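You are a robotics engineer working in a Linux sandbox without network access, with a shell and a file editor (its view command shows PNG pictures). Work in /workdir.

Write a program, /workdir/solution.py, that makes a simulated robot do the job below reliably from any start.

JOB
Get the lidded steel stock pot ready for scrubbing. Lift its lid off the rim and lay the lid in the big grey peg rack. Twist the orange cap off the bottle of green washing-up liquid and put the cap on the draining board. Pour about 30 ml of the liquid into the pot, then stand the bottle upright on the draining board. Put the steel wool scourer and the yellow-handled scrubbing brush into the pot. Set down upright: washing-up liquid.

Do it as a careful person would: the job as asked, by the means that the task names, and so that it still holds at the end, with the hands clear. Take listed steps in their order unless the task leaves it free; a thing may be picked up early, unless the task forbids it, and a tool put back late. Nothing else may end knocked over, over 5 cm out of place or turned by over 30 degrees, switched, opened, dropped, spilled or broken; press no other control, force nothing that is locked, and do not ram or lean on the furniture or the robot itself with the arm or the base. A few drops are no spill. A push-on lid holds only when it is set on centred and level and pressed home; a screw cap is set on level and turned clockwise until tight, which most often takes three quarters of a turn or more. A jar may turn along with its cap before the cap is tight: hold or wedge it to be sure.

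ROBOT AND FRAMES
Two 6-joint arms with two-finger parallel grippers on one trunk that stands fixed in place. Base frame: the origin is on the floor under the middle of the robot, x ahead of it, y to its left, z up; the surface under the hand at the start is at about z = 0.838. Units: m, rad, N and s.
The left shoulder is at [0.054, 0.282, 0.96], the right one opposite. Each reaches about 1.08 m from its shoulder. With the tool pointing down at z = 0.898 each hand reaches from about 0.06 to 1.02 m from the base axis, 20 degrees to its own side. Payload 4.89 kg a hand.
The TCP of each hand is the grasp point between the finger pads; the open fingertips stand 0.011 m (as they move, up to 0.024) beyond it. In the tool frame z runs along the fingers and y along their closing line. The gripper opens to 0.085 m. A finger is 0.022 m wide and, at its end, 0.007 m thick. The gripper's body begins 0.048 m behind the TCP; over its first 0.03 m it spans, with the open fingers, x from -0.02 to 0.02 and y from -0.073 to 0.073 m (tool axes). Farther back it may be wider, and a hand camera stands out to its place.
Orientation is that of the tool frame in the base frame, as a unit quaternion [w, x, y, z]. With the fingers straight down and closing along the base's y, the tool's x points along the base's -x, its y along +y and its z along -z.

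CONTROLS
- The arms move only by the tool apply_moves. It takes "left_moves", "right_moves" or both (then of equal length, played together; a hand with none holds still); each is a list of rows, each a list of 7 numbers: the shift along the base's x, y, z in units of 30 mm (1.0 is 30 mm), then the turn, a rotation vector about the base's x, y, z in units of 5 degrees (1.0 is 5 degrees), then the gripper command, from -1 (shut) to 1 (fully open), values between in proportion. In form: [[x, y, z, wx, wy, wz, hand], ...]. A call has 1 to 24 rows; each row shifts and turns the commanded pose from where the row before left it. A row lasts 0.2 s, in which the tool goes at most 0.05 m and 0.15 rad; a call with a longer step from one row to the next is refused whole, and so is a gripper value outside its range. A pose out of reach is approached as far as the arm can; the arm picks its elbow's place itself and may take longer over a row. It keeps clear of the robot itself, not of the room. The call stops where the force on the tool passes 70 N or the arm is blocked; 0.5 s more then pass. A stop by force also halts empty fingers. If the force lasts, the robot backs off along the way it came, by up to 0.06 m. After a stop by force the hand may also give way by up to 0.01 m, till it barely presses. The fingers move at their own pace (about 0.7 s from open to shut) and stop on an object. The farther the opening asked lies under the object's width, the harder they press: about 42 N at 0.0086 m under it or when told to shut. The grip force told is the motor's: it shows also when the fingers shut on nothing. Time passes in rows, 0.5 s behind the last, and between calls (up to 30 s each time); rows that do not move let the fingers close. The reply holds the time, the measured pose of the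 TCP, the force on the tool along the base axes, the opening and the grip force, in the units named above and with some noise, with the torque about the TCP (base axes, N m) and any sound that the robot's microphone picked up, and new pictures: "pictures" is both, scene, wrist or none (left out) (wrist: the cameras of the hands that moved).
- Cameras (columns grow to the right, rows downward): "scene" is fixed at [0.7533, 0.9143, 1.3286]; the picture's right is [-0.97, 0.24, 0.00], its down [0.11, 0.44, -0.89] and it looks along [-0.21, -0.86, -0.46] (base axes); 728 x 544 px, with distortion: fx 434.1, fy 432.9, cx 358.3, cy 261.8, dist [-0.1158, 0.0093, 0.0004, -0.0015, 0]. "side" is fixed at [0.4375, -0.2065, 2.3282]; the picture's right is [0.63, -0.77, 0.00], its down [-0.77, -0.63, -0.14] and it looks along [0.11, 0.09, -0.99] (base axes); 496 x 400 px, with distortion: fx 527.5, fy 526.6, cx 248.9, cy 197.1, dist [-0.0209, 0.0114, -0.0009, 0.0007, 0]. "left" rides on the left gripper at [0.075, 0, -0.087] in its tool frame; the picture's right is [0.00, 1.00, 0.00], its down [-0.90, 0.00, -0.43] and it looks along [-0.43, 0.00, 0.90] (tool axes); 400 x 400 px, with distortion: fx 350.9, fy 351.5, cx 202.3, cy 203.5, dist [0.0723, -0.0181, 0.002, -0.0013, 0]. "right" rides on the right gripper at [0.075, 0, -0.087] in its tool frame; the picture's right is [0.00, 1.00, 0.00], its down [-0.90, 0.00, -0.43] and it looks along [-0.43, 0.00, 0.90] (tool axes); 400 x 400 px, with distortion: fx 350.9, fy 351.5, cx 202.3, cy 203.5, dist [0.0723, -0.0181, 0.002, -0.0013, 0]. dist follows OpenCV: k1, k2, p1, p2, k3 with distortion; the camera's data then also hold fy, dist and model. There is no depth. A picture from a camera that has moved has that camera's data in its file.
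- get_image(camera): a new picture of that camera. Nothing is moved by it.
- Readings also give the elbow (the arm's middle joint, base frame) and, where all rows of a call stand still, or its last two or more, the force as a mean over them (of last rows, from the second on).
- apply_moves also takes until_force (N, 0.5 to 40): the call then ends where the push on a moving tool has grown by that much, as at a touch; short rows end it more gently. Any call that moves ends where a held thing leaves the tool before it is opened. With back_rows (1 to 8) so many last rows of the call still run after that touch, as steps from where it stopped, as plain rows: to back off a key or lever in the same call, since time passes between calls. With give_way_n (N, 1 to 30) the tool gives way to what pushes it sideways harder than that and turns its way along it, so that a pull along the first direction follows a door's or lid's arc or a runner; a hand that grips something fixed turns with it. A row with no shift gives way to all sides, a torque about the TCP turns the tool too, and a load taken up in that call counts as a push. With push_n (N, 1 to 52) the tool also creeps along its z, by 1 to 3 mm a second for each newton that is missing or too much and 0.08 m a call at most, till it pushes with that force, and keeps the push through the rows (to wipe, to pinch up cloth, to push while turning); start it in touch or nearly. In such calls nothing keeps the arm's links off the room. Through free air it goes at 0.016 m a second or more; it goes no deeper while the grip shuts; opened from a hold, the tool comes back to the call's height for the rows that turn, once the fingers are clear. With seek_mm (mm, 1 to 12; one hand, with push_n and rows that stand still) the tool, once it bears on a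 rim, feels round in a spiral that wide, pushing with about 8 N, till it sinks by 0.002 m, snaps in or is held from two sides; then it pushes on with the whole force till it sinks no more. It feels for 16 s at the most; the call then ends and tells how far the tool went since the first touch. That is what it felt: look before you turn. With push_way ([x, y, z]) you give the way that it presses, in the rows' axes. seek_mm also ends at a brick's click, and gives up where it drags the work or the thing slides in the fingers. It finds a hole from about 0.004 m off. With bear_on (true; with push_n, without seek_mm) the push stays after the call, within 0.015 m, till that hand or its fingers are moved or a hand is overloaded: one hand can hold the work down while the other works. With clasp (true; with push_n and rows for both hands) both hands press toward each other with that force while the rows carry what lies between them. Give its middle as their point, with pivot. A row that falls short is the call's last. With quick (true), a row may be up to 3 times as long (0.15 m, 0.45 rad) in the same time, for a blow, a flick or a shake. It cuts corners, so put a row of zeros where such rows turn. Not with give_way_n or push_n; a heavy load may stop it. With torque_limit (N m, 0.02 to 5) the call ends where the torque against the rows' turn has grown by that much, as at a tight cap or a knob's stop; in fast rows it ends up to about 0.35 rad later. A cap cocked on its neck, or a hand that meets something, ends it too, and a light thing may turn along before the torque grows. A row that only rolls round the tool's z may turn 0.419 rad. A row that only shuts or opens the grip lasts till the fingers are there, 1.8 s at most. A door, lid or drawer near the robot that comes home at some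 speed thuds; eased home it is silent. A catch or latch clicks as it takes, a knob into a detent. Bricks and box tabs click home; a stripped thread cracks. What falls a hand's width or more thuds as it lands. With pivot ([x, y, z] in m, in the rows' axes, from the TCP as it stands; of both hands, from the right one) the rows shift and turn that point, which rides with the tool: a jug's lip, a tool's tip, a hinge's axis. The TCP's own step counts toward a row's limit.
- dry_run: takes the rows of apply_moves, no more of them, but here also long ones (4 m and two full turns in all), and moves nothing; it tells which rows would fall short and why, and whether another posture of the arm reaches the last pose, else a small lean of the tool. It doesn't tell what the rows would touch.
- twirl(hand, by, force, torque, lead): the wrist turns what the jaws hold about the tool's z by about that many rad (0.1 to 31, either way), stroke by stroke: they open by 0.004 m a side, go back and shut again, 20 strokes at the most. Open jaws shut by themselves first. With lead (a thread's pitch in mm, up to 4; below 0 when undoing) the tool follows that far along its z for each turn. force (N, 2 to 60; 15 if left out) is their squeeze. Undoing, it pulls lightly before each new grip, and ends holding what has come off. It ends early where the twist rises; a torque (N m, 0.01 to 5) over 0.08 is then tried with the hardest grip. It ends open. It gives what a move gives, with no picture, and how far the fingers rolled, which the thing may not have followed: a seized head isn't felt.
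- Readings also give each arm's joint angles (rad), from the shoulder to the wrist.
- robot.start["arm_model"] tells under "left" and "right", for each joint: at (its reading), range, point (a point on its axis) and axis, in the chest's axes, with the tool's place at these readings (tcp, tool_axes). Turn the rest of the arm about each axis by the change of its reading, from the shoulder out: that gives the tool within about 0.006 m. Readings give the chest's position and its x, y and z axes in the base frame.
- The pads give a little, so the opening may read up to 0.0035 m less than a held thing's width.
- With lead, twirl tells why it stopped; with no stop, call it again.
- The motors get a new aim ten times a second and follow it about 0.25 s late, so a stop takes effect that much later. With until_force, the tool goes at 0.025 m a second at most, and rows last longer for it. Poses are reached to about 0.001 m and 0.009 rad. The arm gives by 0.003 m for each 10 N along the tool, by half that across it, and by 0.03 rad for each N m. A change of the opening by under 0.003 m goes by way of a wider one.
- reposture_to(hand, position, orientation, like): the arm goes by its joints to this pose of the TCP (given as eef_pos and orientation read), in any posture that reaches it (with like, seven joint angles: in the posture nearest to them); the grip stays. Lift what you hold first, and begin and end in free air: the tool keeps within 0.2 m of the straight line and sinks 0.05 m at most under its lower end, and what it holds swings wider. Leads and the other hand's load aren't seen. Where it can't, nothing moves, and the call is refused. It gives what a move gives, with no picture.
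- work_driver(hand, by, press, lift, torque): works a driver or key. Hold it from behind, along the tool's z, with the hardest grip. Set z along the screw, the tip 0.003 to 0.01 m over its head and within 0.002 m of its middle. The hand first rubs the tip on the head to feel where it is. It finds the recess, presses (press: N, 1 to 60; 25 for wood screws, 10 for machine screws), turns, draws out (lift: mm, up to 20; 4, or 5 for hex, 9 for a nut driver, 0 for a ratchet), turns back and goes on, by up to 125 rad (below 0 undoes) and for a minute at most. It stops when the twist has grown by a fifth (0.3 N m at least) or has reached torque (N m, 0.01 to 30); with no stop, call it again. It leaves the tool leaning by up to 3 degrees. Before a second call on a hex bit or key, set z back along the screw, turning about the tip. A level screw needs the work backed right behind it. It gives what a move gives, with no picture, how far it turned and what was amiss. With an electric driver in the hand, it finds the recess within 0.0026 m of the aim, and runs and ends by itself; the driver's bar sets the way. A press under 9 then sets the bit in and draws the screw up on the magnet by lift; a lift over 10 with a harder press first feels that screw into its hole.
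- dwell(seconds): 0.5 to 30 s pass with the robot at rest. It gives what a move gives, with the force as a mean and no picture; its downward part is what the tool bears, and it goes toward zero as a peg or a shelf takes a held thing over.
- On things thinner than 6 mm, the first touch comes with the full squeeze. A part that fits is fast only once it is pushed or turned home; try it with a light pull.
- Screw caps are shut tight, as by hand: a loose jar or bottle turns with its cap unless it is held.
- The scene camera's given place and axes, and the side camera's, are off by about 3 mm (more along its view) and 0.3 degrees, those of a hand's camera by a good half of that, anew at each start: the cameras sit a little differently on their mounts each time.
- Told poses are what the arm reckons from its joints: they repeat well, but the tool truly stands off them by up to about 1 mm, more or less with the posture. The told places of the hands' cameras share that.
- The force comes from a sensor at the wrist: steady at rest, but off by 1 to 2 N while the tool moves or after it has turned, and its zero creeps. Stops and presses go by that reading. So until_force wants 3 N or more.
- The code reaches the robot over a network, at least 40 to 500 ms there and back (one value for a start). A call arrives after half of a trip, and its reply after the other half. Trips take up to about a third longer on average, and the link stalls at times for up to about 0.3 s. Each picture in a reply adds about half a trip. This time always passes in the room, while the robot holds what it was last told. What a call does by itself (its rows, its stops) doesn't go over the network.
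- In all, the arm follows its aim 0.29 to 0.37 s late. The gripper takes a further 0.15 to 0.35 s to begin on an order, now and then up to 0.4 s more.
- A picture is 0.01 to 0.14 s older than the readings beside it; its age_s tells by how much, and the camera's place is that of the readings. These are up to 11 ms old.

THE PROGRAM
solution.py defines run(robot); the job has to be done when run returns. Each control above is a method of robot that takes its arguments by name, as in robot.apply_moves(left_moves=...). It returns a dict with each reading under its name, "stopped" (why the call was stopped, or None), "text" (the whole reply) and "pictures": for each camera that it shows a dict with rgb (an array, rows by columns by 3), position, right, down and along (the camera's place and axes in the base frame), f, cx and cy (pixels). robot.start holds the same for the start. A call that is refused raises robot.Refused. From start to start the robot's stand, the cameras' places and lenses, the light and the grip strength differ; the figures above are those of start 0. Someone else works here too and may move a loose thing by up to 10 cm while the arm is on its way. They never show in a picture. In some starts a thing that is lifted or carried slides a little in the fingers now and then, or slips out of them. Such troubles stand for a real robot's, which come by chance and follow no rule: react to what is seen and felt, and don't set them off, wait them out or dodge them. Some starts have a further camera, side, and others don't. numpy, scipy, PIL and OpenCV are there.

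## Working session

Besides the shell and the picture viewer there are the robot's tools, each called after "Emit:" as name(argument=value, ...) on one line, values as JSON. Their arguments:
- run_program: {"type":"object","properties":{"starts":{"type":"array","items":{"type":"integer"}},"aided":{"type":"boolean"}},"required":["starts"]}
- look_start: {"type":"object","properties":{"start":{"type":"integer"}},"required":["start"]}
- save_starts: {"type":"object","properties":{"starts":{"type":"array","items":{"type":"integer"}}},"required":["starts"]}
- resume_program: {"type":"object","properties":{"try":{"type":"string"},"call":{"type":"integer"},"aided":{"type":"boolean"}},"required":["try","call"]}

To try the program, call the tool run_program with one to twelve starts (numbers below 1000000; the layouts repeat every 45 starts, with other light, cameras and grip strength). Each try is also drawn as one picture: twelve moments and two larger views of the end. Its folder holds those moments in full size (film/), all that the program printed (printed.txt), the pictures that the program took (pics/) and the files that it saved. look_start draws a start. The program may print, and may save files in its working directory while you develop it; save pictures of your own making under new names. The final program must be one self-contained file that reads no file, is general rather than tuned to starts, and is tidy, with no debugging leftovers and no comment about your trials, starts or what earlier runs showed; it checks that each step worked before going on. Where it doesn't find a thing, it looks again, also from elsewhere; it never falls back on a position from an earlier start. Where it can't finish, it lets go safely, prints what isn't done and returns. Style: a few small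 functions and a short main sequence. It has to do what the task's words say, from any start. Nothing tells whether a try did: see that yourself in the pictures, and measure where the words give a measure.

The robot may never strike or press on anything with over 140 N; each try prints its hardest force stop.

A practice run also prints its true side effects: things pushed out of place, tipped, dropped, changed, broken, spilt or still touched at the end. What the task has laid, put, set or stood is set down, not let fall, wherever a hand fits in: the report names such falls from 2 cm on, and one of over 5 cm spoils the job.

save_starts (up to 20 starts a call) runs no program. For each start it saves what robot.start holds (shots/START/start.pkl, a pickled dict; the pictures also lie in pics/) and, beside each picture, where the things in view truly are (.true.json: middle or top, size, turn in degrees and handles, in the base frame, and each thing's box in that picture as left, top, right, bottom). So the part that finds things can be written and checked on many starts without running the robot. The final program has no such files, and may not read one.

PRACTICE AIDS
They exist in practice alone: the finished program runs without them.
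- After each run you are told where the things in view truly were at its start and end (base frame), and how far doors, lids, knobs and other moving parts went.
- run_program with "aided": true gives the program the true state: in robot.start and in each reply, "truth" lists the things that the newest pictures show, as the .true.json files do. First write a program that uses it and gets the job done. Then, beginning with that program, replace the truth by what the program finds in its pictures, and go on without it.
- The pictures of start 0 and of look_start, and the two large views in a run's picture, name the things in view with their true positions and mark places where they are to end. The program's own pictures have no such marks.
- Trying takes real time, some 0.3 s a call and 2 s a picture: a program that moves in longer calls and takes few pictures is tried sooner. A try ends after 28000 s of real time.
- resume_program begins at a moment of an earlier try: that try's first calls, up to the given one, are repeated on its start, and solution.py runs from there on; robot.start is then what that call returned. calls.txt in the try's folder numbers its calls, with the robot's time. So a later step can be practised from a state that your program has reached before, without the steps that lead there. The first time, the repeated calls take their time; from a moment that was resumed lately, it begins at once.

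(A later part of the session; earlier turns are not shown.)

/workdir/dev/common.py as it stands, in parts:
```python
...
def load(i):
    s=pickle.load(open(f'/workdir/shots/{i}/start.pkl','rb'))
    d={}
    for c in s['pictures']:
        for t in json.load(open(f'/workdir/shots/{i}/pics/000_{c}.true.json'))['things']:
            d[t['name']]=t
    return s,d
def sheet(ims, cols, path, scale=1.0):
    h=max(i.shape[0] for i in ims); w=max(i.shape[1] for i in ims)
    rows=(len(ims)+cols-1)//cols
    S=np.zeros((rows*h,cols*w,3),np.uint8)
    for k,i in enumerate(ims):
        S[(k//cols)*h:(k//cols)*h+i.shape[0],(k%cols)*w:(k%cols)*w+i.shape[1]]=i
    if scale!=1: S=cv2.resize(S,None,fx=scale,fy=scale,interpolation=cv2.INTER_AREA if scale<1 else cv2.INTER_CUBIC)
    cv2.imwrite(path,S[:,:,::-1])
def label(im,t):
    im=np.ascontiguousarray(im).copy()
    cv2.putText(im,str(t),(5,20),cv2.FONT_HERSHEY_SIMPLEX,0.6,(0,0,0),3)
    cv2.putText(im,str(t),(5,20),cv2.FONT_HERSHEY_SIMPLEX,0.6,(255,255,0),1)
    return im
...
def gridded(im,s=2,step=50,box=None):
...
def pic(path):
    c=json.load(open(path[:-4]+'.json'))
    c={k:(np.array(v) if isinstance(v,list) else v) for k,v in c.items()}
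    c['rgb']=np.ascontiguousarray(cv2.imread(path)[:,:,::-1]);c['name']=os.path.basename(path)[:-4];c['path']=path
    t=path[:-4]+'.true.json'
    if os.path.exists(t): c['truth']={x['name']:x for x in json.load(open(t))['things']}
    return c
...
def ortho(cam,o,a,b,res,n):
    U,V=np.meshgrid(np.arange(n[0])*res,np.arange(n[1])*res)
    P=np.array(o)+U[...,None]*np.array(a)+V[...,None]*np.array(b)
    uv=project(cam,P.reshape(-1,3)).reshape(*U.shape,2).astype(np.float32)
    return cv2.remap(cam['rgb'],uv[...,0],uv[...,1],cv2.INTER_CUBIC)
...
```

View /workdir/view/crops.png

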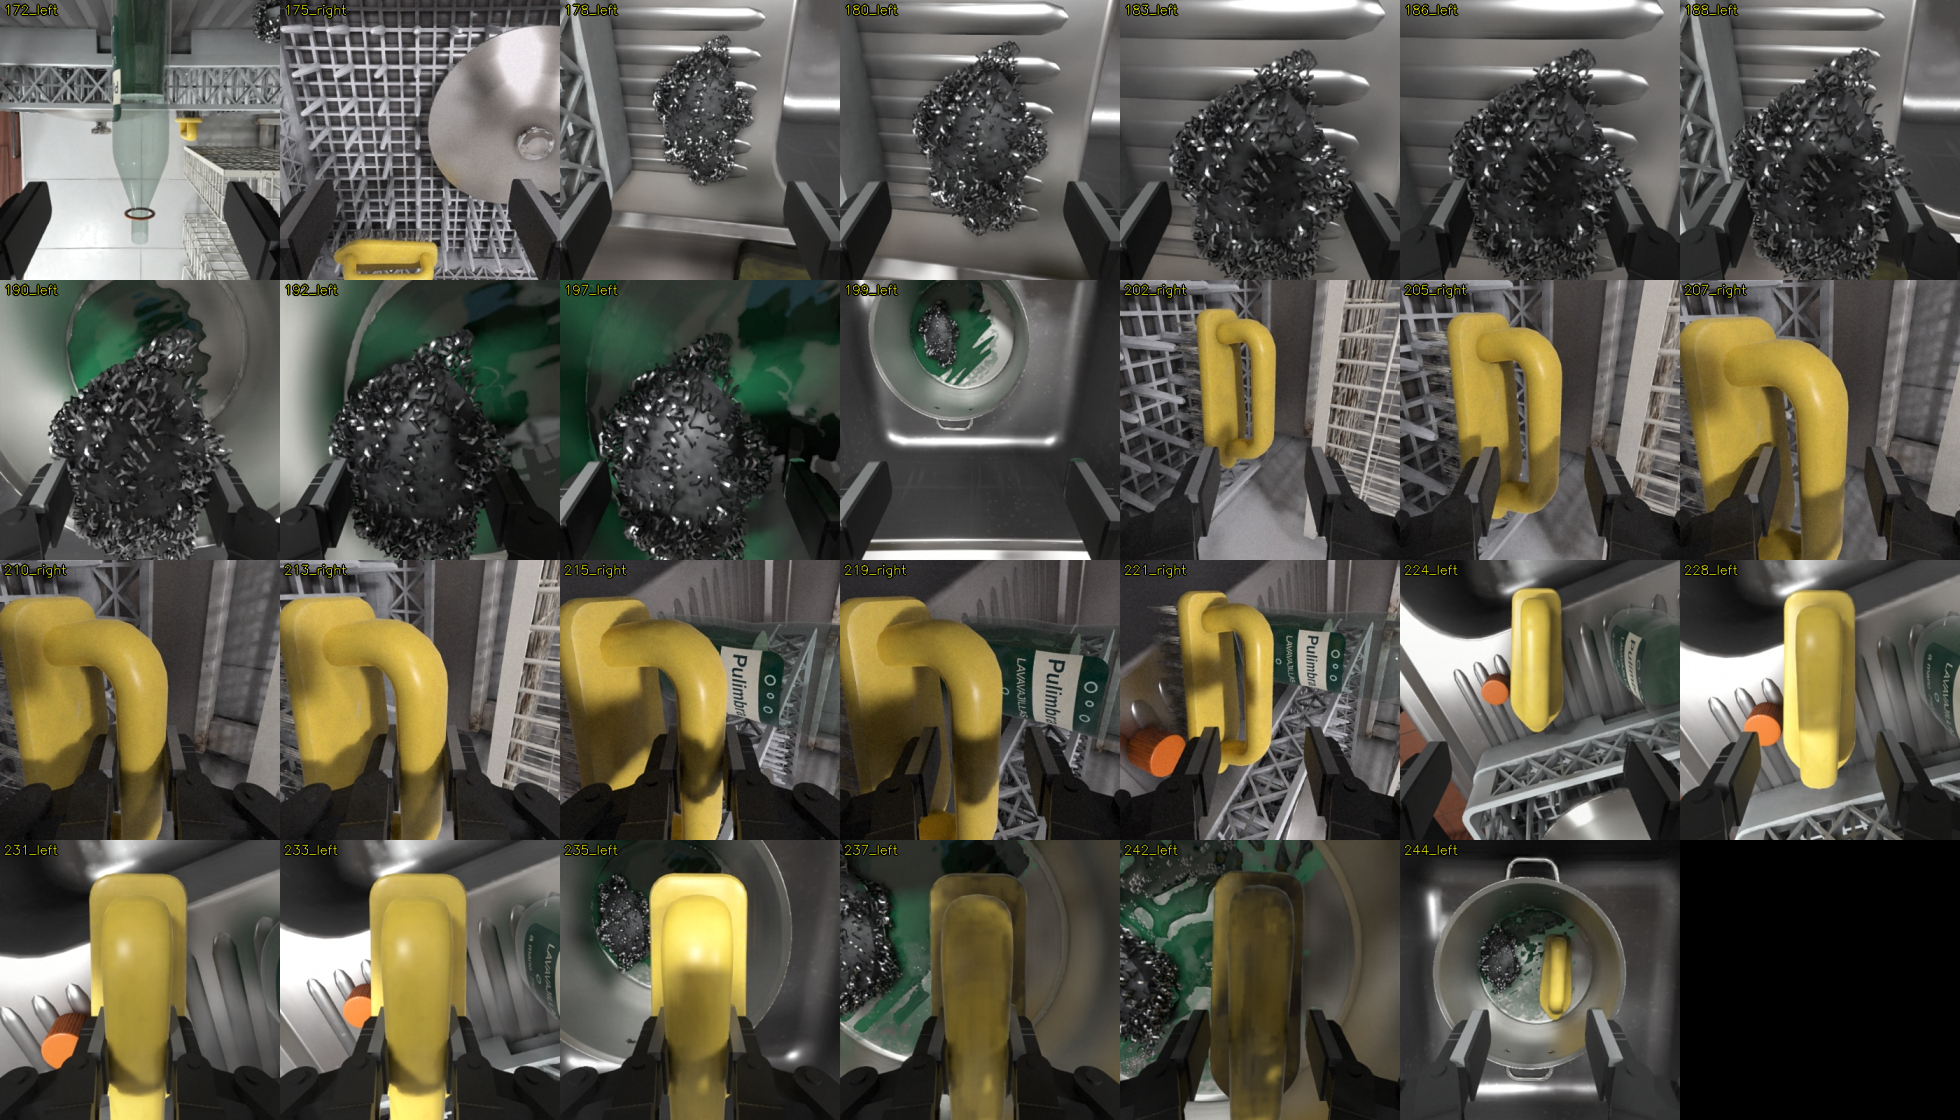

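```bash
cd /workdir/dev; python3 -c "
from common import *
ims=[]
for i in (1,2,3,7,10,13):
    s,d=load(i);dy=d['lid']['centre'][1]-.01
    for c in ('scene','left','right'):
        ims.append(label(ortho(s['pictures'][c],[1.0,.7+dy,.84],[0,-1,0],[-1,0,0],.002,(660,350)),i))
sheet(ims,3,'../view/crops.png',.9)
p=pic('../runs/002_start0/pics/013_left.png');q=pic('../runs/002_start0/pics/002_right.png')
sheet([gridded(ortho(p,[.95,.65,.84],[0,-1,0],[-1,0,0],.001,(650,620)),1.5,50),gridded(ortho(q,[.95,.05,.942],[0,-1,0],[-1,0,0],.001,(650,620)),1.5,50)],2,'../view/c2.png')
"
```

```text
(no output)
```

View /workdir/view/c2.png

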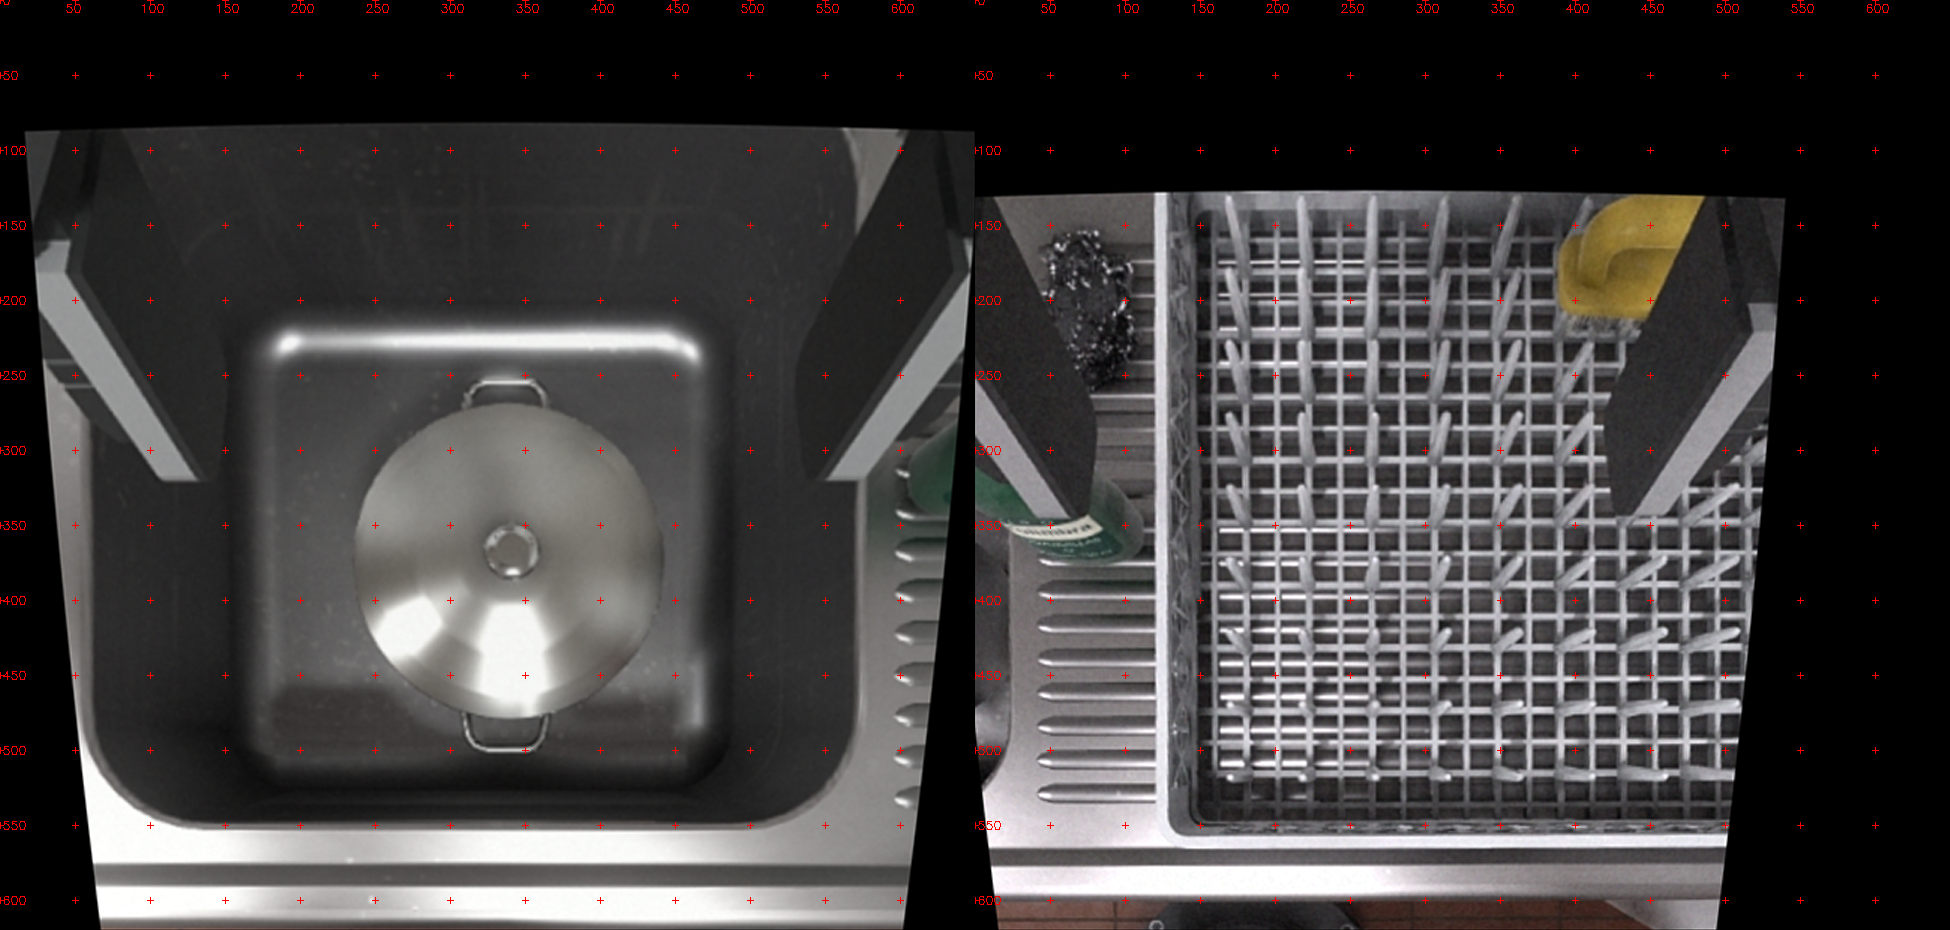

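```bash
cd /workdir; ls; ls dev runs shots; cat dev/common.py; cat dev/lib0.py; cat dev/kin.py
```

```text
dev
pics
runs
shots
solution.py
start0
view
dev:
common.py
e1.py
e2.py
e3.py
e4.py
e5.py
e6.py
e7.py
kin.py
lib0.py

runs:
002_start0
003_start0
004_start0
005_start0
006_start0
007_start0
008_start0

shots:
0
1
10
11
12
13
14
15
16
17
18
19
2
3
4
5
6
7
8
9
import pickle, json, numpy as np, cv2, os
def load(i):
    s=pickle.load(open(f'/workdir/shots/{i}/start.pkl','rb'))
    d={}
    for c in s['pictures']:
        for t in json.load(open(f'/workdir/shots/{i}/pics/000_{c}.true.json'))['things']:
            d[t['name']]=t
    return s,d
def sheet(ims, cols, path, scale=1.0):
    h=max(i.shape[0] for i in ims); w=max(i.shape[1] for i in ims)
    rows=(len(ims)+cols-1)//cols
    S=np.zeros((rows*h,cols*w,3),np.uint8)
    for k,i in enumerate(ims):
        S[(k//cols)*h:(k//cols)*h+i.shape[0],(k%cols)*w:(k%cols)*w+i.shape[1]]=i
    if scale!=1: S=cv2.resize(S,None,fx=scale,fy=scale,interpolation=cv2.INTER_AREA if scale<1 else cv2.INTER_CUBIC)
    cv2.imwrite(path,S[:,:,::-1])
def label(im,t):
    im=np.ascontiguousarray(im).copy()
    cv2.putText(im,str(t),(5,20),cv2.FONT_HERSHEY_SIMPLEX,0.6,(0,0,0),3)
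    cv2.putText(im,str(t),(5,20),cv2.FONT_HERSHEY_SIMPLEX,0.6,(255,255,0),1)
    return im
def project(cam,P):
    P=np.atleast_2d(np.asarray(P,float))-cam['position']
    x=P@np.asarray(cam['right']);y=P@np.asarray(cam['down']);z=P@np.asarray(cam['along'])
    x=x/z;y=y/z;k1,k2,p1,p2,k3=cam.get('dist',[0]*5);r=x*x+y*y
    g=1+k1*r+k2*r*r+k3*r**3
    xd=x*g+2*p1*x*y+p2*(r+2*x*x);yd=y*g+p1*(r+2*y*y)+2*p2*x*y
    return np.stack([cam['f']*xd+cam['cx'],cam.get('fy',cam['f'])*yd+cam['cy']],1)
def rays(cam,uv):
    K=np.array([[cam['f'],0,cam['cx']],[0,cam.get('fy',cam['f']),cam['cy']],[0,0,1]])
    n=cv2.undistortPoints(np.asarray(uv,float).reshape(-1,1,2),K,np.asarray(cam.get('dist',[0]*5),float)).reshape(-1,2)
    d=n[:,:1]*np.asarray(cam['right'])+n[:,1:]*np.asarray(cam['down'])+np.asarray(cam['along'])
    return d/np.linalg.norm(d,axis=1,keepdims=True)
def onplane(cam,uv,z,ax=2):
    d=rays(cam,uv);p=np.asarray(cam['position'])
    return p+d*((z-p[ax])/d[:,ax])[:,None]
def tri(obs):
    A=np.zeros((3,3));b=np.zeros(3)
    for cam,uv in obs:
        d=rays(cam,uv)[0];M=np.eye(3)-np.outer(d,d);A+=M;b+=M@np.asarray(cam['position'])
    return np.linalg.solve(A,b)
def crop(cam,P,r,size=400):
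    u,v=project(cam,P)[0];d=np.linalg.norm(np.asarray(P)-cam['position']);h=r/d*cam['f']
    s=size/(2*h);M=np.array([[s,0,size/2-s*u],[0,s,size/2-s*v]])
    return cv2.warpAffine(cam['rgb'],M,(size,size),flags=cv2.INTER_CUBIC)
def gridded(im,s=2,step=50,box=None):
    x0,y0,x1,y1=box or (0,0,im.shape[1],im.shape[0])
    M=np.array([[s,0,-s*x0],[0,s,-s*y0]],float)
    o=cv2.warpAffine(im,M,(int(s*(x1-x0)),int(s*(y1-y0))),flags=cv2.INTER_CUBIC)
    for x in range((x0+step-1)//step*step,x1,step):
        for y in range((y0+step-1)//step*step,y1,step):
            cv2.drawMarker(o,(int(s*(x-x0)),int(s*(y-y0))),(255,0,0),cv2.MARKER_CROSS,7,1)
        cv2.putText(o,str(x),(int(s*(x-x0))-10,12),0,0.4,(255,0,0),1)
    for y in range((y0+step-1)//step*step,y1,step):
        cv2.putText(o,str(y),(2,int(s*(y-y0))+4),0,0.4,(255,0,0),1)
    return o
import glob
def pic(path):
    c=json.load(open(path[:-4]+'.json'))
    c={k:(np.array(v) if isinstance(v,list) else v) for k,v in c.items()}
    c['rgb']=np.ascontiguousarray(cv2.imread(path)[:,:,::-1]);c['name']=os.path.basename(path)[:-4];c['path']=path
    t=path[:-4]+'.true.json'
    if os.path.exists(t): c['truth']={x['name']:x for x in json.load(open(t))['things']}
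    return c
def pics(run,pat='*'):
    return [pic(p) for p in sorted(glob.glob(f'/workdir/runs/{run}*/pics/{pat}.png')) if os.path.exists(p[:-4]+'.json')]
def ortho(cam,o,a,b,res,n):
    U,V=np.meshgrid(np.arange(n[0])*res,np.arange(n[1])*res)
    P=np.array(o)+U[...,None]*np.array(a)+V[...,None]*np.array(b)
    uv=project(cam,P.reshape(-1,3)).reshape(*U.shape,2).astype(np.float32)
    return cv2.remap(cam['rgb'],uv[...,0],uv[...,1],cv2.INTER_CUBIC)
np.set_printoptions(precision=4,suppress=True,linewidth=200)
import numpy as np, cv2, time
from scipy.spatial.transform import Rotation as Rot
np.set_printoptions(precision=4,suppress=True,linewidth=200)
DOWN=np.diag([-1.,1,-1])
def rot(ax,deg): return Rot.from_euler(ax,deg,degrees=True).as_matrix()
class B:
    def __init__(s,robot):
        s.r=robot;s.last=robot.start
        s.grip={h:(-1 if robot.start[h+'_gripper_force']>10 else s.g(robot.start[h+'_finger_gap'])) for h in('left','right')}
    def g(s,w): return float(np.clip(w/0.085*2-1,-1,1))
    def pose(s,h):
        q=s.last[h+'_orientation']
        return np.array(s.last[h+'_eef_pos']),Rot.from_quat([*q[1:],q[0]]).as_matrix()
    def log(s,h,t=''):
        l=s.last
        extra=[x for x in l['text'].split('\n') if not x.startswith(('left','right','chest','clock','stopped'))]
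        print(f"{l['clock']:.1f}",t,h,l[h+'_eef_pos'],'F',l[h+'_wrist_force'],'M',l[h+'_moment'],'gap',l[h+'_finger_gap'],l[h+'_gripper_force'],l['stopped'] or '',' | '.join(extra)[:300])
    def rows(s,h,way,step=.04,turn=.12):
        P,Q=s.pose(h);rows=[]
        for p,R in way:
            p=P if p is None else np.array(p,float);R=Q if R is None else R
            rv=Rot.from_matrix(R@Q.T).as_rotvec();d=p-P
            n=int(max(1,np.ceil(np.linalg.norm(d)/step),np.ceil(np.linalg.norm(rv)/turn)))
            rows+=[[*(d/n/.03),*(np.degrees(rv)/n/5),s.grip[h]]]*n
            P,Q=p,R
        return [[float(v) for v in r] for r in rows]
    def path(s,h,way,step=.04,turn=.12,t='',**kw):
        rows=s.rows(h,way,step,turn)
        for i in range(0,len(rows),24):
            s.last=s.r.apply_moves(**{h+'_moves':rows[i:i+24]},**kw)
            if s.last['stopped']: break
        s.log(h,t);return s.last
    def go(s,h,p=None,R=None,**kw): return s.path(h,[(p,R)],**kw)
    def by(s,h,d,**kw): return s.go(h,s.pose(h)[0]+d,**kw)
    def hand(s,h,w):
        s.grip[h]=s.g(w);s.last=s.r.apply_moves(**{h+'_moves':[[0]*6+[s.grip[h]]]*2});s.log(h,'grip')
    def pic(s,c): return s.r.get_image(camera=c)['pictures'][c]
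    def dwell(s,h,t):
        s.last=s.r.dwell(seconds=t);s.log(h,'dwell')
def tr(r,*names):
    for t in r.get('truth',[]):
        if t['name'] in names: print('   T',t['name'],t.get('centre'),t.get('yaw'),t.get('tilt'),{k:v for k,v in t.items() if k not in('name','centre','yaw','tilt','size','box','handles','foot_top_z')})
import numpy as np, pickle
from scipy.spatial.transform import Rotation as Rot
M=pickle.load(open('/workdir/shots/0/start.pkl','rb'))['arm_model']
CH=np.array([0,0,0.96])
def fk(h,q):
    m=M[h];R=np.eye(3);t=np.zeros(3);pts=[];axs=[]
    for i in range(7):
        a=np.array(m['axis'][i]);p=np.array(m['point'][i])
        pts.append(R@p+t+CH);axs.append(R@a)
        if np.linalg.norm(a)<.5: continue
        r=Rot.from_rotvec(a/np.linalg.norm(a)*(q[i]-m['at'][i])).as_matrix()
        t=t+R@(p-r@p);R=R@r
    return R@np.array(m['tcp'])+t+CH,R@np.array(m['tool_axes']).T,np.array(pts),np.array(axs)
def ik(h,p,R,q):
    q=np.array(q,float)
    for _ in range(60):
        P,Q,pts,axs=fk(h,q)
        e=np.r_[p-P,Rot.from_matrix(R@Q.T).as_rotvec()]
        if np.linalg.norm(e)<1e-5: break
        J=np.vstack([np.cross(axs,P-pts).T,axs.T])
        dq=J.T@np.linalg.solve(J@J.T+1e-5*np.eye(6),e)
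        q+=dq*min(1,0.3/np.abs(dq).max())
    return q,np.linalg.norm(e)
def follow(h,q,p,R,n=20):
    P,Q,_,_=fk(h,q);rv=Rot.from_matrix(R@Q.T).as_rotvec()
    for s in np.linspace(0,1,n+1)[1:]:
        q,e=ik(h,P+s*(np.array(p)-P),Rot.from_rotvec(s*rv).as_matrix()@Q,q)
    return q,e
def frame(z,x):
    z=np.array(z,float);z/=np.linalg.norm(z);x=np.array(x,float);x-=z*(x@z);x/=np.linalg.norm(x)
    return np.stack([x,np.cross(z,x),z],1)
def rot(ax,deg): return Rot.from_euler(ax,deg,degrees=True).as_matrix()
DOWN=np.diag([-1.,1,-1])
def show(h,name,q,e):
    P,Q,pts,_=fk(h,q);r=np.array(M[h]['range'])
    print(name,h,'q',np.round(q[[0,1,3,4,5,6]],2),'OK' if np.all(q>=r[:,0])&np.all(q<=r[:,1])&(e<1e-3) else 'BAD','elbow',np.round(pts[3],2),'w1',np.round(pts[4],2),'w2',np.round(pts[5],2),'w3',np.round(P-Q[:,2]*0.242,2),'cam',np.round(P+Q@[.075,0,-.087],2))
```

```bash
cd /workdir; for f in dev/e1.py dev/e2.py dev/e3.py dev/e4.py dev/e5.py dev/e6.py dev/e7.py; do echo "=== $f"; cat $f; done
```

```text
=== dev/e1.py
def run(robot):
    b=B(robot);L,R='left','right'
    print(robot.start.get('truth'))
    b.go(R,[.5,-.2,1.3],rot('y',15)@DOWN);b.pic(R)
    b.go(R,[.55,-.02,1.25],rot('y',10)@DOWN);b.pic(R)
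    b.go(R,[.6,-.3,1.15],rot('y',-10)@DOWN);b.pic(R)
    b.go(R,[.62,-.38,1.12],rot('y',-15)@DOWN);b.pic(R)
    b.go(R,[.3,-.33,1.2],DOWN)
    b.go(L,[.5,.32,1.25],rot('y',15)@DOWN);b.pic(L)
    b.go(L,[.58,.32,1.0],rot('y',15)@DOWN);b.pic(L)
    r=robot.get_image(camera='left');print(r.keys(),r['text'])
    b.go(L,[.594,.312,.92],DOWN);b.pic(L)
    b.dwell(L,1);b.dwell(L,1);b.dwell(L,3)
    b.go(L,[.594,.312,.85],DOWN);b.pic(L)
    b.hand(L,.07)
    b.go(L,[.594,.312,.797],rot('y',-3)@DOWN,until_force=8);b.pic(L)
    b.hand(L,0);b.pic(L)
    b.by(L,[0,0,.03],step=.01);b.dwell(L,1)
    b.path(L,[([.594,.312,.95],DOWN),([.53,.3,1.19],DOWN)]);b.pic(L);b.pic('scene');b.dwell(L,1)
    b.path(L,[([.5,-.15,1.19],DOWN),([.55,-.23,1.06],DOWN)]);b.pic(L)
    b.go(L,[.55,-.23,.95],until_force=5);b.pic('scene');b.dwell(L,1)
    b.hand(L,.085)
    b.path(L,[([.55,-.23,1.08],DOWN),([.5,-.15,1.19],DOWN)]);b.pic(L)
=== dev/e2.py
def tr(r,*names):
    for t in r.get('truth',[]):
        if t['name'] in names: print('   T',t['name'],t.get('centre'),t.get('yaw'),t.get('tilt'),{k:v for k,v in t.items() if k not in('name','centre','yaw','tilt','size','box','handles','foot_top_z')})
def run(robot):
    b=B(robot);L,R='left','right'
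    S=rot('z',-90)@DOWN;H=rot('x',-70)@S
    b.path(L,[([.5,.25,1.19],DOWN),([.63,.2,1.1],S),([.63,.16,1.0],H)]);b.pic(L)
    b.go(L,[.63,.09,1.0],H);b.pic(L)
    b.go(R,[.45,.01,1.02],rot('y',-65)@DOWN);b.pic(R)
    b.go(L,[.63,.09,.945],H)
    b.go(L,[.63,.018,.945],H,until_force=3);b.pic(L);tr(robot.get_image(camera=R),'washing-up liquid','lid')
    b.hand(L,0);b.pic(L);tr(robot.get_image(camera=R),'washing-up liquid','lid')
    b.path(R,[([.5,.01,1.15],DOWN),([.63,.01,1.14],DOWN)]);b.pic(R)
    b.hand(R,.05)
    b.go(R,[.63,.01,1.078],DOWN,until_force=5);b.pic(R)
    b.last=robot.twirl(hand=R,by=-14,force=30,torque=2.0,lead=-3);b.log(R,'twirl');b.log(L);print(b.last['text'],b.last.keys())
    tr(robot.get_image(camera=R),'washing-up liquid','lid');b.pic('scene')
=== dev/e3.py
def run(robot):
    b=B(robot);L,R='left','right'
    S=rot('z',-90)@DOWN;H=rot('x',-70)@S
    b.by(R,[0,0,.04],step=.01)
    b.path(R,[([.56,.01,1.13],rot('z',90)@DOWN),([.48,.02,1.05],DOWN),([.46,.02,.89],DOWN)],turn=.14);b.pic(R)
    b.go(R,[.46,.02,.85],until_force=4)
    b.hand(R,.05)
    b.by(R,[0,0,.13]);b.hand(R,.085)
    tr(robot.get_image(camera=R),'lid')
    b.path(R,[([.42,.0,1.05],rot('y',-30)@DOWN)])
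    b.dwell(L,2)
    P,Q=b.pose(L);m=Q.T@(np.array([.63,.01,1.081])-P);print('m',m)
    b.by(L,[0,0,.03],step=.01);b.dwell(L,2);b.pic(L)
    def at(mouth,t):
        Rr=rot('x',t)@H
        return np.array(mouth)-Rr@m,Rr
    M=[.6,.32,.87]
    b.path(L,[at([.62,.2,1.13],0),at([.6,.32,1.1],20),at([.6,.32,1.03],35),at([.6,.32,.95],50),at(M,65)],step=.02,turn=.06)
    b.go(R,[.5,.2,.98],rot('z',45)@rot('y',-45)@DOWN)
    for t in (65,72,76,78,80,81,82):
        b.path(L,[at(M,t)],turn=.02,t=t);b.pic(R);b.dwell(L,2);b.pic(R)
        if t>76: b.pic(L)
    tr(robot.get_image(camera='scene'),'washing-up liquid','stock pot')
    b.path(L,[at(M,65)],turn=.1);b.dwell(L,2);b.pic(R)
    b.go(R,[.42,.0,1.05],rot('y',-30)@DOWN)
    b.path(L,[at([.6,.32,.95],50),at([.6,.32,1.03],35),at([.6,.32,1.1],20),at([.62,.2,1.13],0),at([.63,.01,1.111],0)],step=.02,turn=.06)
    b.dwell(L,2);b.pic(L)
=== dev/e4.py
def run(robot):
    b=B(robot);L,R='left','right'
    S=rot('z',-90)@DOWN;H=rot('x',-70)@S
    b.hand(L,.085);b.go(L,[.63,.016,.922],H);b.hand(L,0);b.pic(L)
    P,Q=b.pose(L);m=Q.T@(np.array([.63,.01,1.081])-P);print('m',m)
    b.by(L,[0,0,.03],step=.01);b.dwell(L,2)
    def at(mouth,t):
        Rr=rot('y',t)@H
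        return np.array(mouth)-Rr@m,Rr
    M=[.61,.32,.95]
    b.path(L,[at([.62,.2,1.12],0),at([.61,.32,1.1],15),at([.61,.32,1.09],35),at([.61,.32,1.05],50),at([.61,.32,.985],70),at(M,78)],step=.02,turn=.06)
    b.path(R,[([.45,.05,1.12],S),([.6,.188,1.0],rot('x',55)@S)])
    for t in (78,81,83,84,85,86,87,88):
        b.path(L,[at(M,t)],turn=.02,t=t);tr(robot.get_image(camera=R),'washing-up liquid')
        if t>82: b.dwell(L,2);b.pic(R)
    tr(robot.get_image(camera='scene'),'washing-up liquid','stock pot')
    b.path(L,[at(M,78)],turn=.1);b.dwell(L,2);b.pic(R)
    b.path(R,[([.45,.0,1.12],S)])
    b.path(L,[at([.61,.32,.985],70),at([.61,.32,1.05],50),at([.61,.32,1.09],35),at([.61,.32,1.1],15),at([.62,.2,1.12],0),at([.63,.01,1.101],0)],step=.02,turn=.06)
    b.dwell(L,2);b.by(L,[0,0,-.04],until_force=5);b.hand(L,.085)
    b.path(L,[([.63,.09,.93],H),([.63,.16,1.0],H)]);tr(robot.get_image(camera=L),'washing-up liquid')
    b.path(L,[([.63,.25,1.05],S),([.6,.32,.95],rot('y',15)@DOWN)]);b.pic(L)
=== dev/e5.py
def green(p,y0=150):
    a=p['rgb'].astype(int);g=(a[...,1]-np.maximum(a[...,0],a[...,2])>8);return int(g[y0:,190:300].sum())
def run(robot):
    b=B(robot);L,R='left','right'
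    S=rot('z',-90)@DOWN;H=rot('x',-70)@S
    m=H.T@np.array([0,-.006,.159])
    def at(mouth,t):
        Rr=rot('y',t)@H
        return np.array(mouth)-Rr@m,Rr
    M=[.61,.32,.95]
    for t in (90,92,94,96,98,100,103,106,110,115):
        t0=time.time()
        b.path(L,[at(M,t)],turn=.04,t=t);p=b.pic(R);print(green(p),time.time()-t0)
        if green(p)>30: break
    for k in range(5):
        b.dwell(L,.5);p=b.pic(R);print(green(p))
    b.pic('scene')
    b.path(L,[at([.61,.32,.97],72)],turn=.14);b.pic(R);b.dwell(L,1);b.pic(R);b.dwell(L,2);b.pic(R)
    b.path(L,[at([.61,.32,1.05],50),at([.61,.32,1.09],35)],step=.02,turn=.06);b.pic(R)
    b.path(R,[([.45,.0,1.12],S)])
    b.path(L,[at([.61,.32,1.1],15),at([.62,.2,1.12],0),at([.63,.01,1.101],0)],step=.02,turn=.06)
    b.by(L,[0,0,-.04],until_force=5);b.hand(L,.085)
    b.path(L,[([.63,.09,.93],H),([.63,.16,1.0],H)]);tr(robot.get_image(camera=L),'washing-up liquid')
    b.dwell(L,5);b.pic(L)
    b.path(L,[([.63,.25,1.05],S),([.6,.32,.95],rot('y',15)@DOWN)]);b.pic(L)
=== dev/e6.py
def green(p,y0=205):
    a=cv2.GaussianBlur(p['rgb'],(0,0),1).astype(int);g=(a[...,1]-np.maximum(a[...,0],a[...,2])>6);return int(g[y0:,120:300].sum())
def run(robot):
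    b=B(robot);L,R='left','right'
    S=rot('z',-90)@DOWN;H=rot('x',-70)@S
    m=H.T@np.array([0,-.006,.159])
    def at(mouth,t):
        Rr=rot('y',t)@H
        return np.array(mouth)-Rr@m,Rr
    M=[.61,.32,.95]
    tr(robot.get_image(camera=R),'washing-up liquid')
    for t in (89,90,91,92,92,93,93,94,94,95,95,96,97,98,100,102,104):
        t0=time.time()
        b.path(L,[at(M,t)],turn=.04,t=t);r=robot.get_image(camera=R);p=r['pictures'][R];print(green(p),time.time()-t0);tr(r,'washing-up liquid')
        if green(p)>2500: break
    b.path(L,[at([.61,.32,.97],72)],turn=.14);b.pic(R);b.dwell(L,2);print(green(b.pic(R)))
    b.path(L,[at([.61,.32,1.05],50)],step=.02,turn=.06)
    V=rot('y',-65)@DOWN
    b.path(R,[([.45,.0,1.1],S),([.42,.0,1.1],DOWN),([.47,.03,1.02],rot('z',45)@V)])
    b.path(L,[at([.61,.32,1.09],35),at([.61,.32,1.1],15),at([.62,.18,1.13],0)],step=.02,turn=.06)
    tr(robot.get_image(camera=R),'washing-up liquid')
    b.go(R,[.52,.08,1.02],rot('z',45)@V);b.pic(R)
    b.go(R,[.46,.18,1.02],V);tr(robot.get_image(camera=R),'washing-up liquid')
    b.go(R,[.44,.01,1.02],V)
    b.path(L,[at([.63,.01,1.111],0)],step=.02,turn=.06);tr(robot.get_image(camera=R),'washing-up liquid')
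    b.by(L,[0,0,-.04],until_force=5);b.hand(L,.085)
    b.path(L,[([.63,.09,.93],H),([.63,.16,1.0],H)]);tr(robot.get_image(camera=L),'washing-up liquid')
=== dev/e7.py
def run(robot):
    b=B(robot);L,R='left','right'
    S=rot('z',-90)@DOWN;H=rot('x',-70)@S
    SC,BR='steel wool scourer','scrubbing brush'
    b.path(R,[([.42,-.05,1.1],DOWN),([.5,-.36,1.15],DOWN)]);b.pic(R)
    T=rot('x',-8)@DOWN
    b.path(L,[([.65,.22,1.08],S),([.72,.18,1.08],DOWN),([.8,.1,1.05],T),([.8,.025,.97],T)]);b.pic(L)
    b.go(L,[.8,.018,.91],T);b.pic(L)
    b.go(L,[.8,.011,.866],T,until_force=5);tr(robot.get_image(camera=L),SC);b.pic('scene')
    b.hand(L,0);tr(robot.get_image(camera=L),SC)
    b.go(L,[.8,.025,.97],T);tr(robot.get_image(camera=L),SC)
    P=rot('x',-10)@rot('y',3)@DOWN
    b.path(L,[([.78,.2,.97],DOWN),([.62,.30,.92],DOWN),([.62,.30,.8],DOWN)]);b.pic(L)
    b.path(L,[([.62,.285,.68],P),([.62,.265,.62],P)],step=.015);b.pic(L)
    b.go(L,[.62,.262,.57],P,until_force=4);tr(robot.get_image(camera='scene'),SC,'stock pot')
    b.hand(L,.085);tr(robot.get_image(camera=L),SC,'stock pot')
    b.path(L,[([.62,.27,.62],P),([.62,.285,.68],P),([.62,.30,.8],DOWN),([.62,.35,1.05],DOWN)]);tr(robot.get_image(camera=L),SC,'stock pot')
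    G=rot('y',-60)@S;z=G[:,2];g=np.array([.76,-.405,1.0])-.005*z
    b.hand(R,.045)
    b.path(R,[([.58,-.38,1.12],S),(g-.12*z,G)]);b.pic(R)
    b.go(R,g-.05*z,G,until_force=5);b.pic(R)
    b.go(R,g,G,until_force=4);tr(robot.get_image(camera=R),BR);b.pic('scene')
    b.hand(R,0);tr(robot.get_image(camera=R),BR)
    b.go(R,g+[-.012,0,.012],G,until_force=6)
    b.go(R,g+[-.06,0,.03],G,step=.01);tr(robot.get_image(camera=R),BR)
    K=rot('z',-20)@G
    b.path(R,[([.6,-.38,1.12],G),([.5,-.2,1.14],G),([.51,.04,1.08],K),([.52,.045,.945],K)]);tr(robot.get_image(camera=R),BR)
    b.by(R,[0,0,-.05],until_force=4);b.pic('scene')
    b.hand(R,.045);tr(robot.get_image(camera=R),BR)
    b.by(R,-.08*K[:,2],step=.02);tr(robot.get_image(camera=R),BR)
    b.path(R,[([.4,-.2,1.2],S)])
    b.path(L,[([.52,.2,1.1],rot('z',-20)@S),([.525,.04,1.05],rot('z',-20)@S)]);r=robot.get_image(camera=L)
    t=[t for t in r['truth'] if t['name']==BR][0];g=np.array(t['handles'][0]);Q=rot('z',t['yaw']+90)@S
    b.hand(L,.06);b.go(L,g+[0,0,.05],Q);b.pic(L);b.go(L,g+[0,0,-.002],Q,until_force=4);b.hand(L,0);b.pic(L)
    b.by(L,[0,0,.05]);tr(robot.get_image(camera=L),BR)
    P=rot('x',3)@rot('y',2)@DOWN
    b.path(L,[([.53,.22,1.0],Q),([.6,.34,.97],DOWN),([.615,.34,.86],P)]);b.pic(L)
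    b.path(L,[([.618,.345,.68],P)],step=.015);b.pic(L)
    b.go(L,[.618,.352,.61],P,until_force=4);tr(robot.get_image(camera='scene'),BR,'stock pot')
    b.hand(L,.05);tr(robot.get_image(camera=L),BR,SC,'stock pot')
    b.path(L,[([.62,.34,.8],DOWN),([.6,.32,.95],rot('y',15)@DOWN)]);tr(robot.get_image(camera=L),BR,SC,'stock pot')
```

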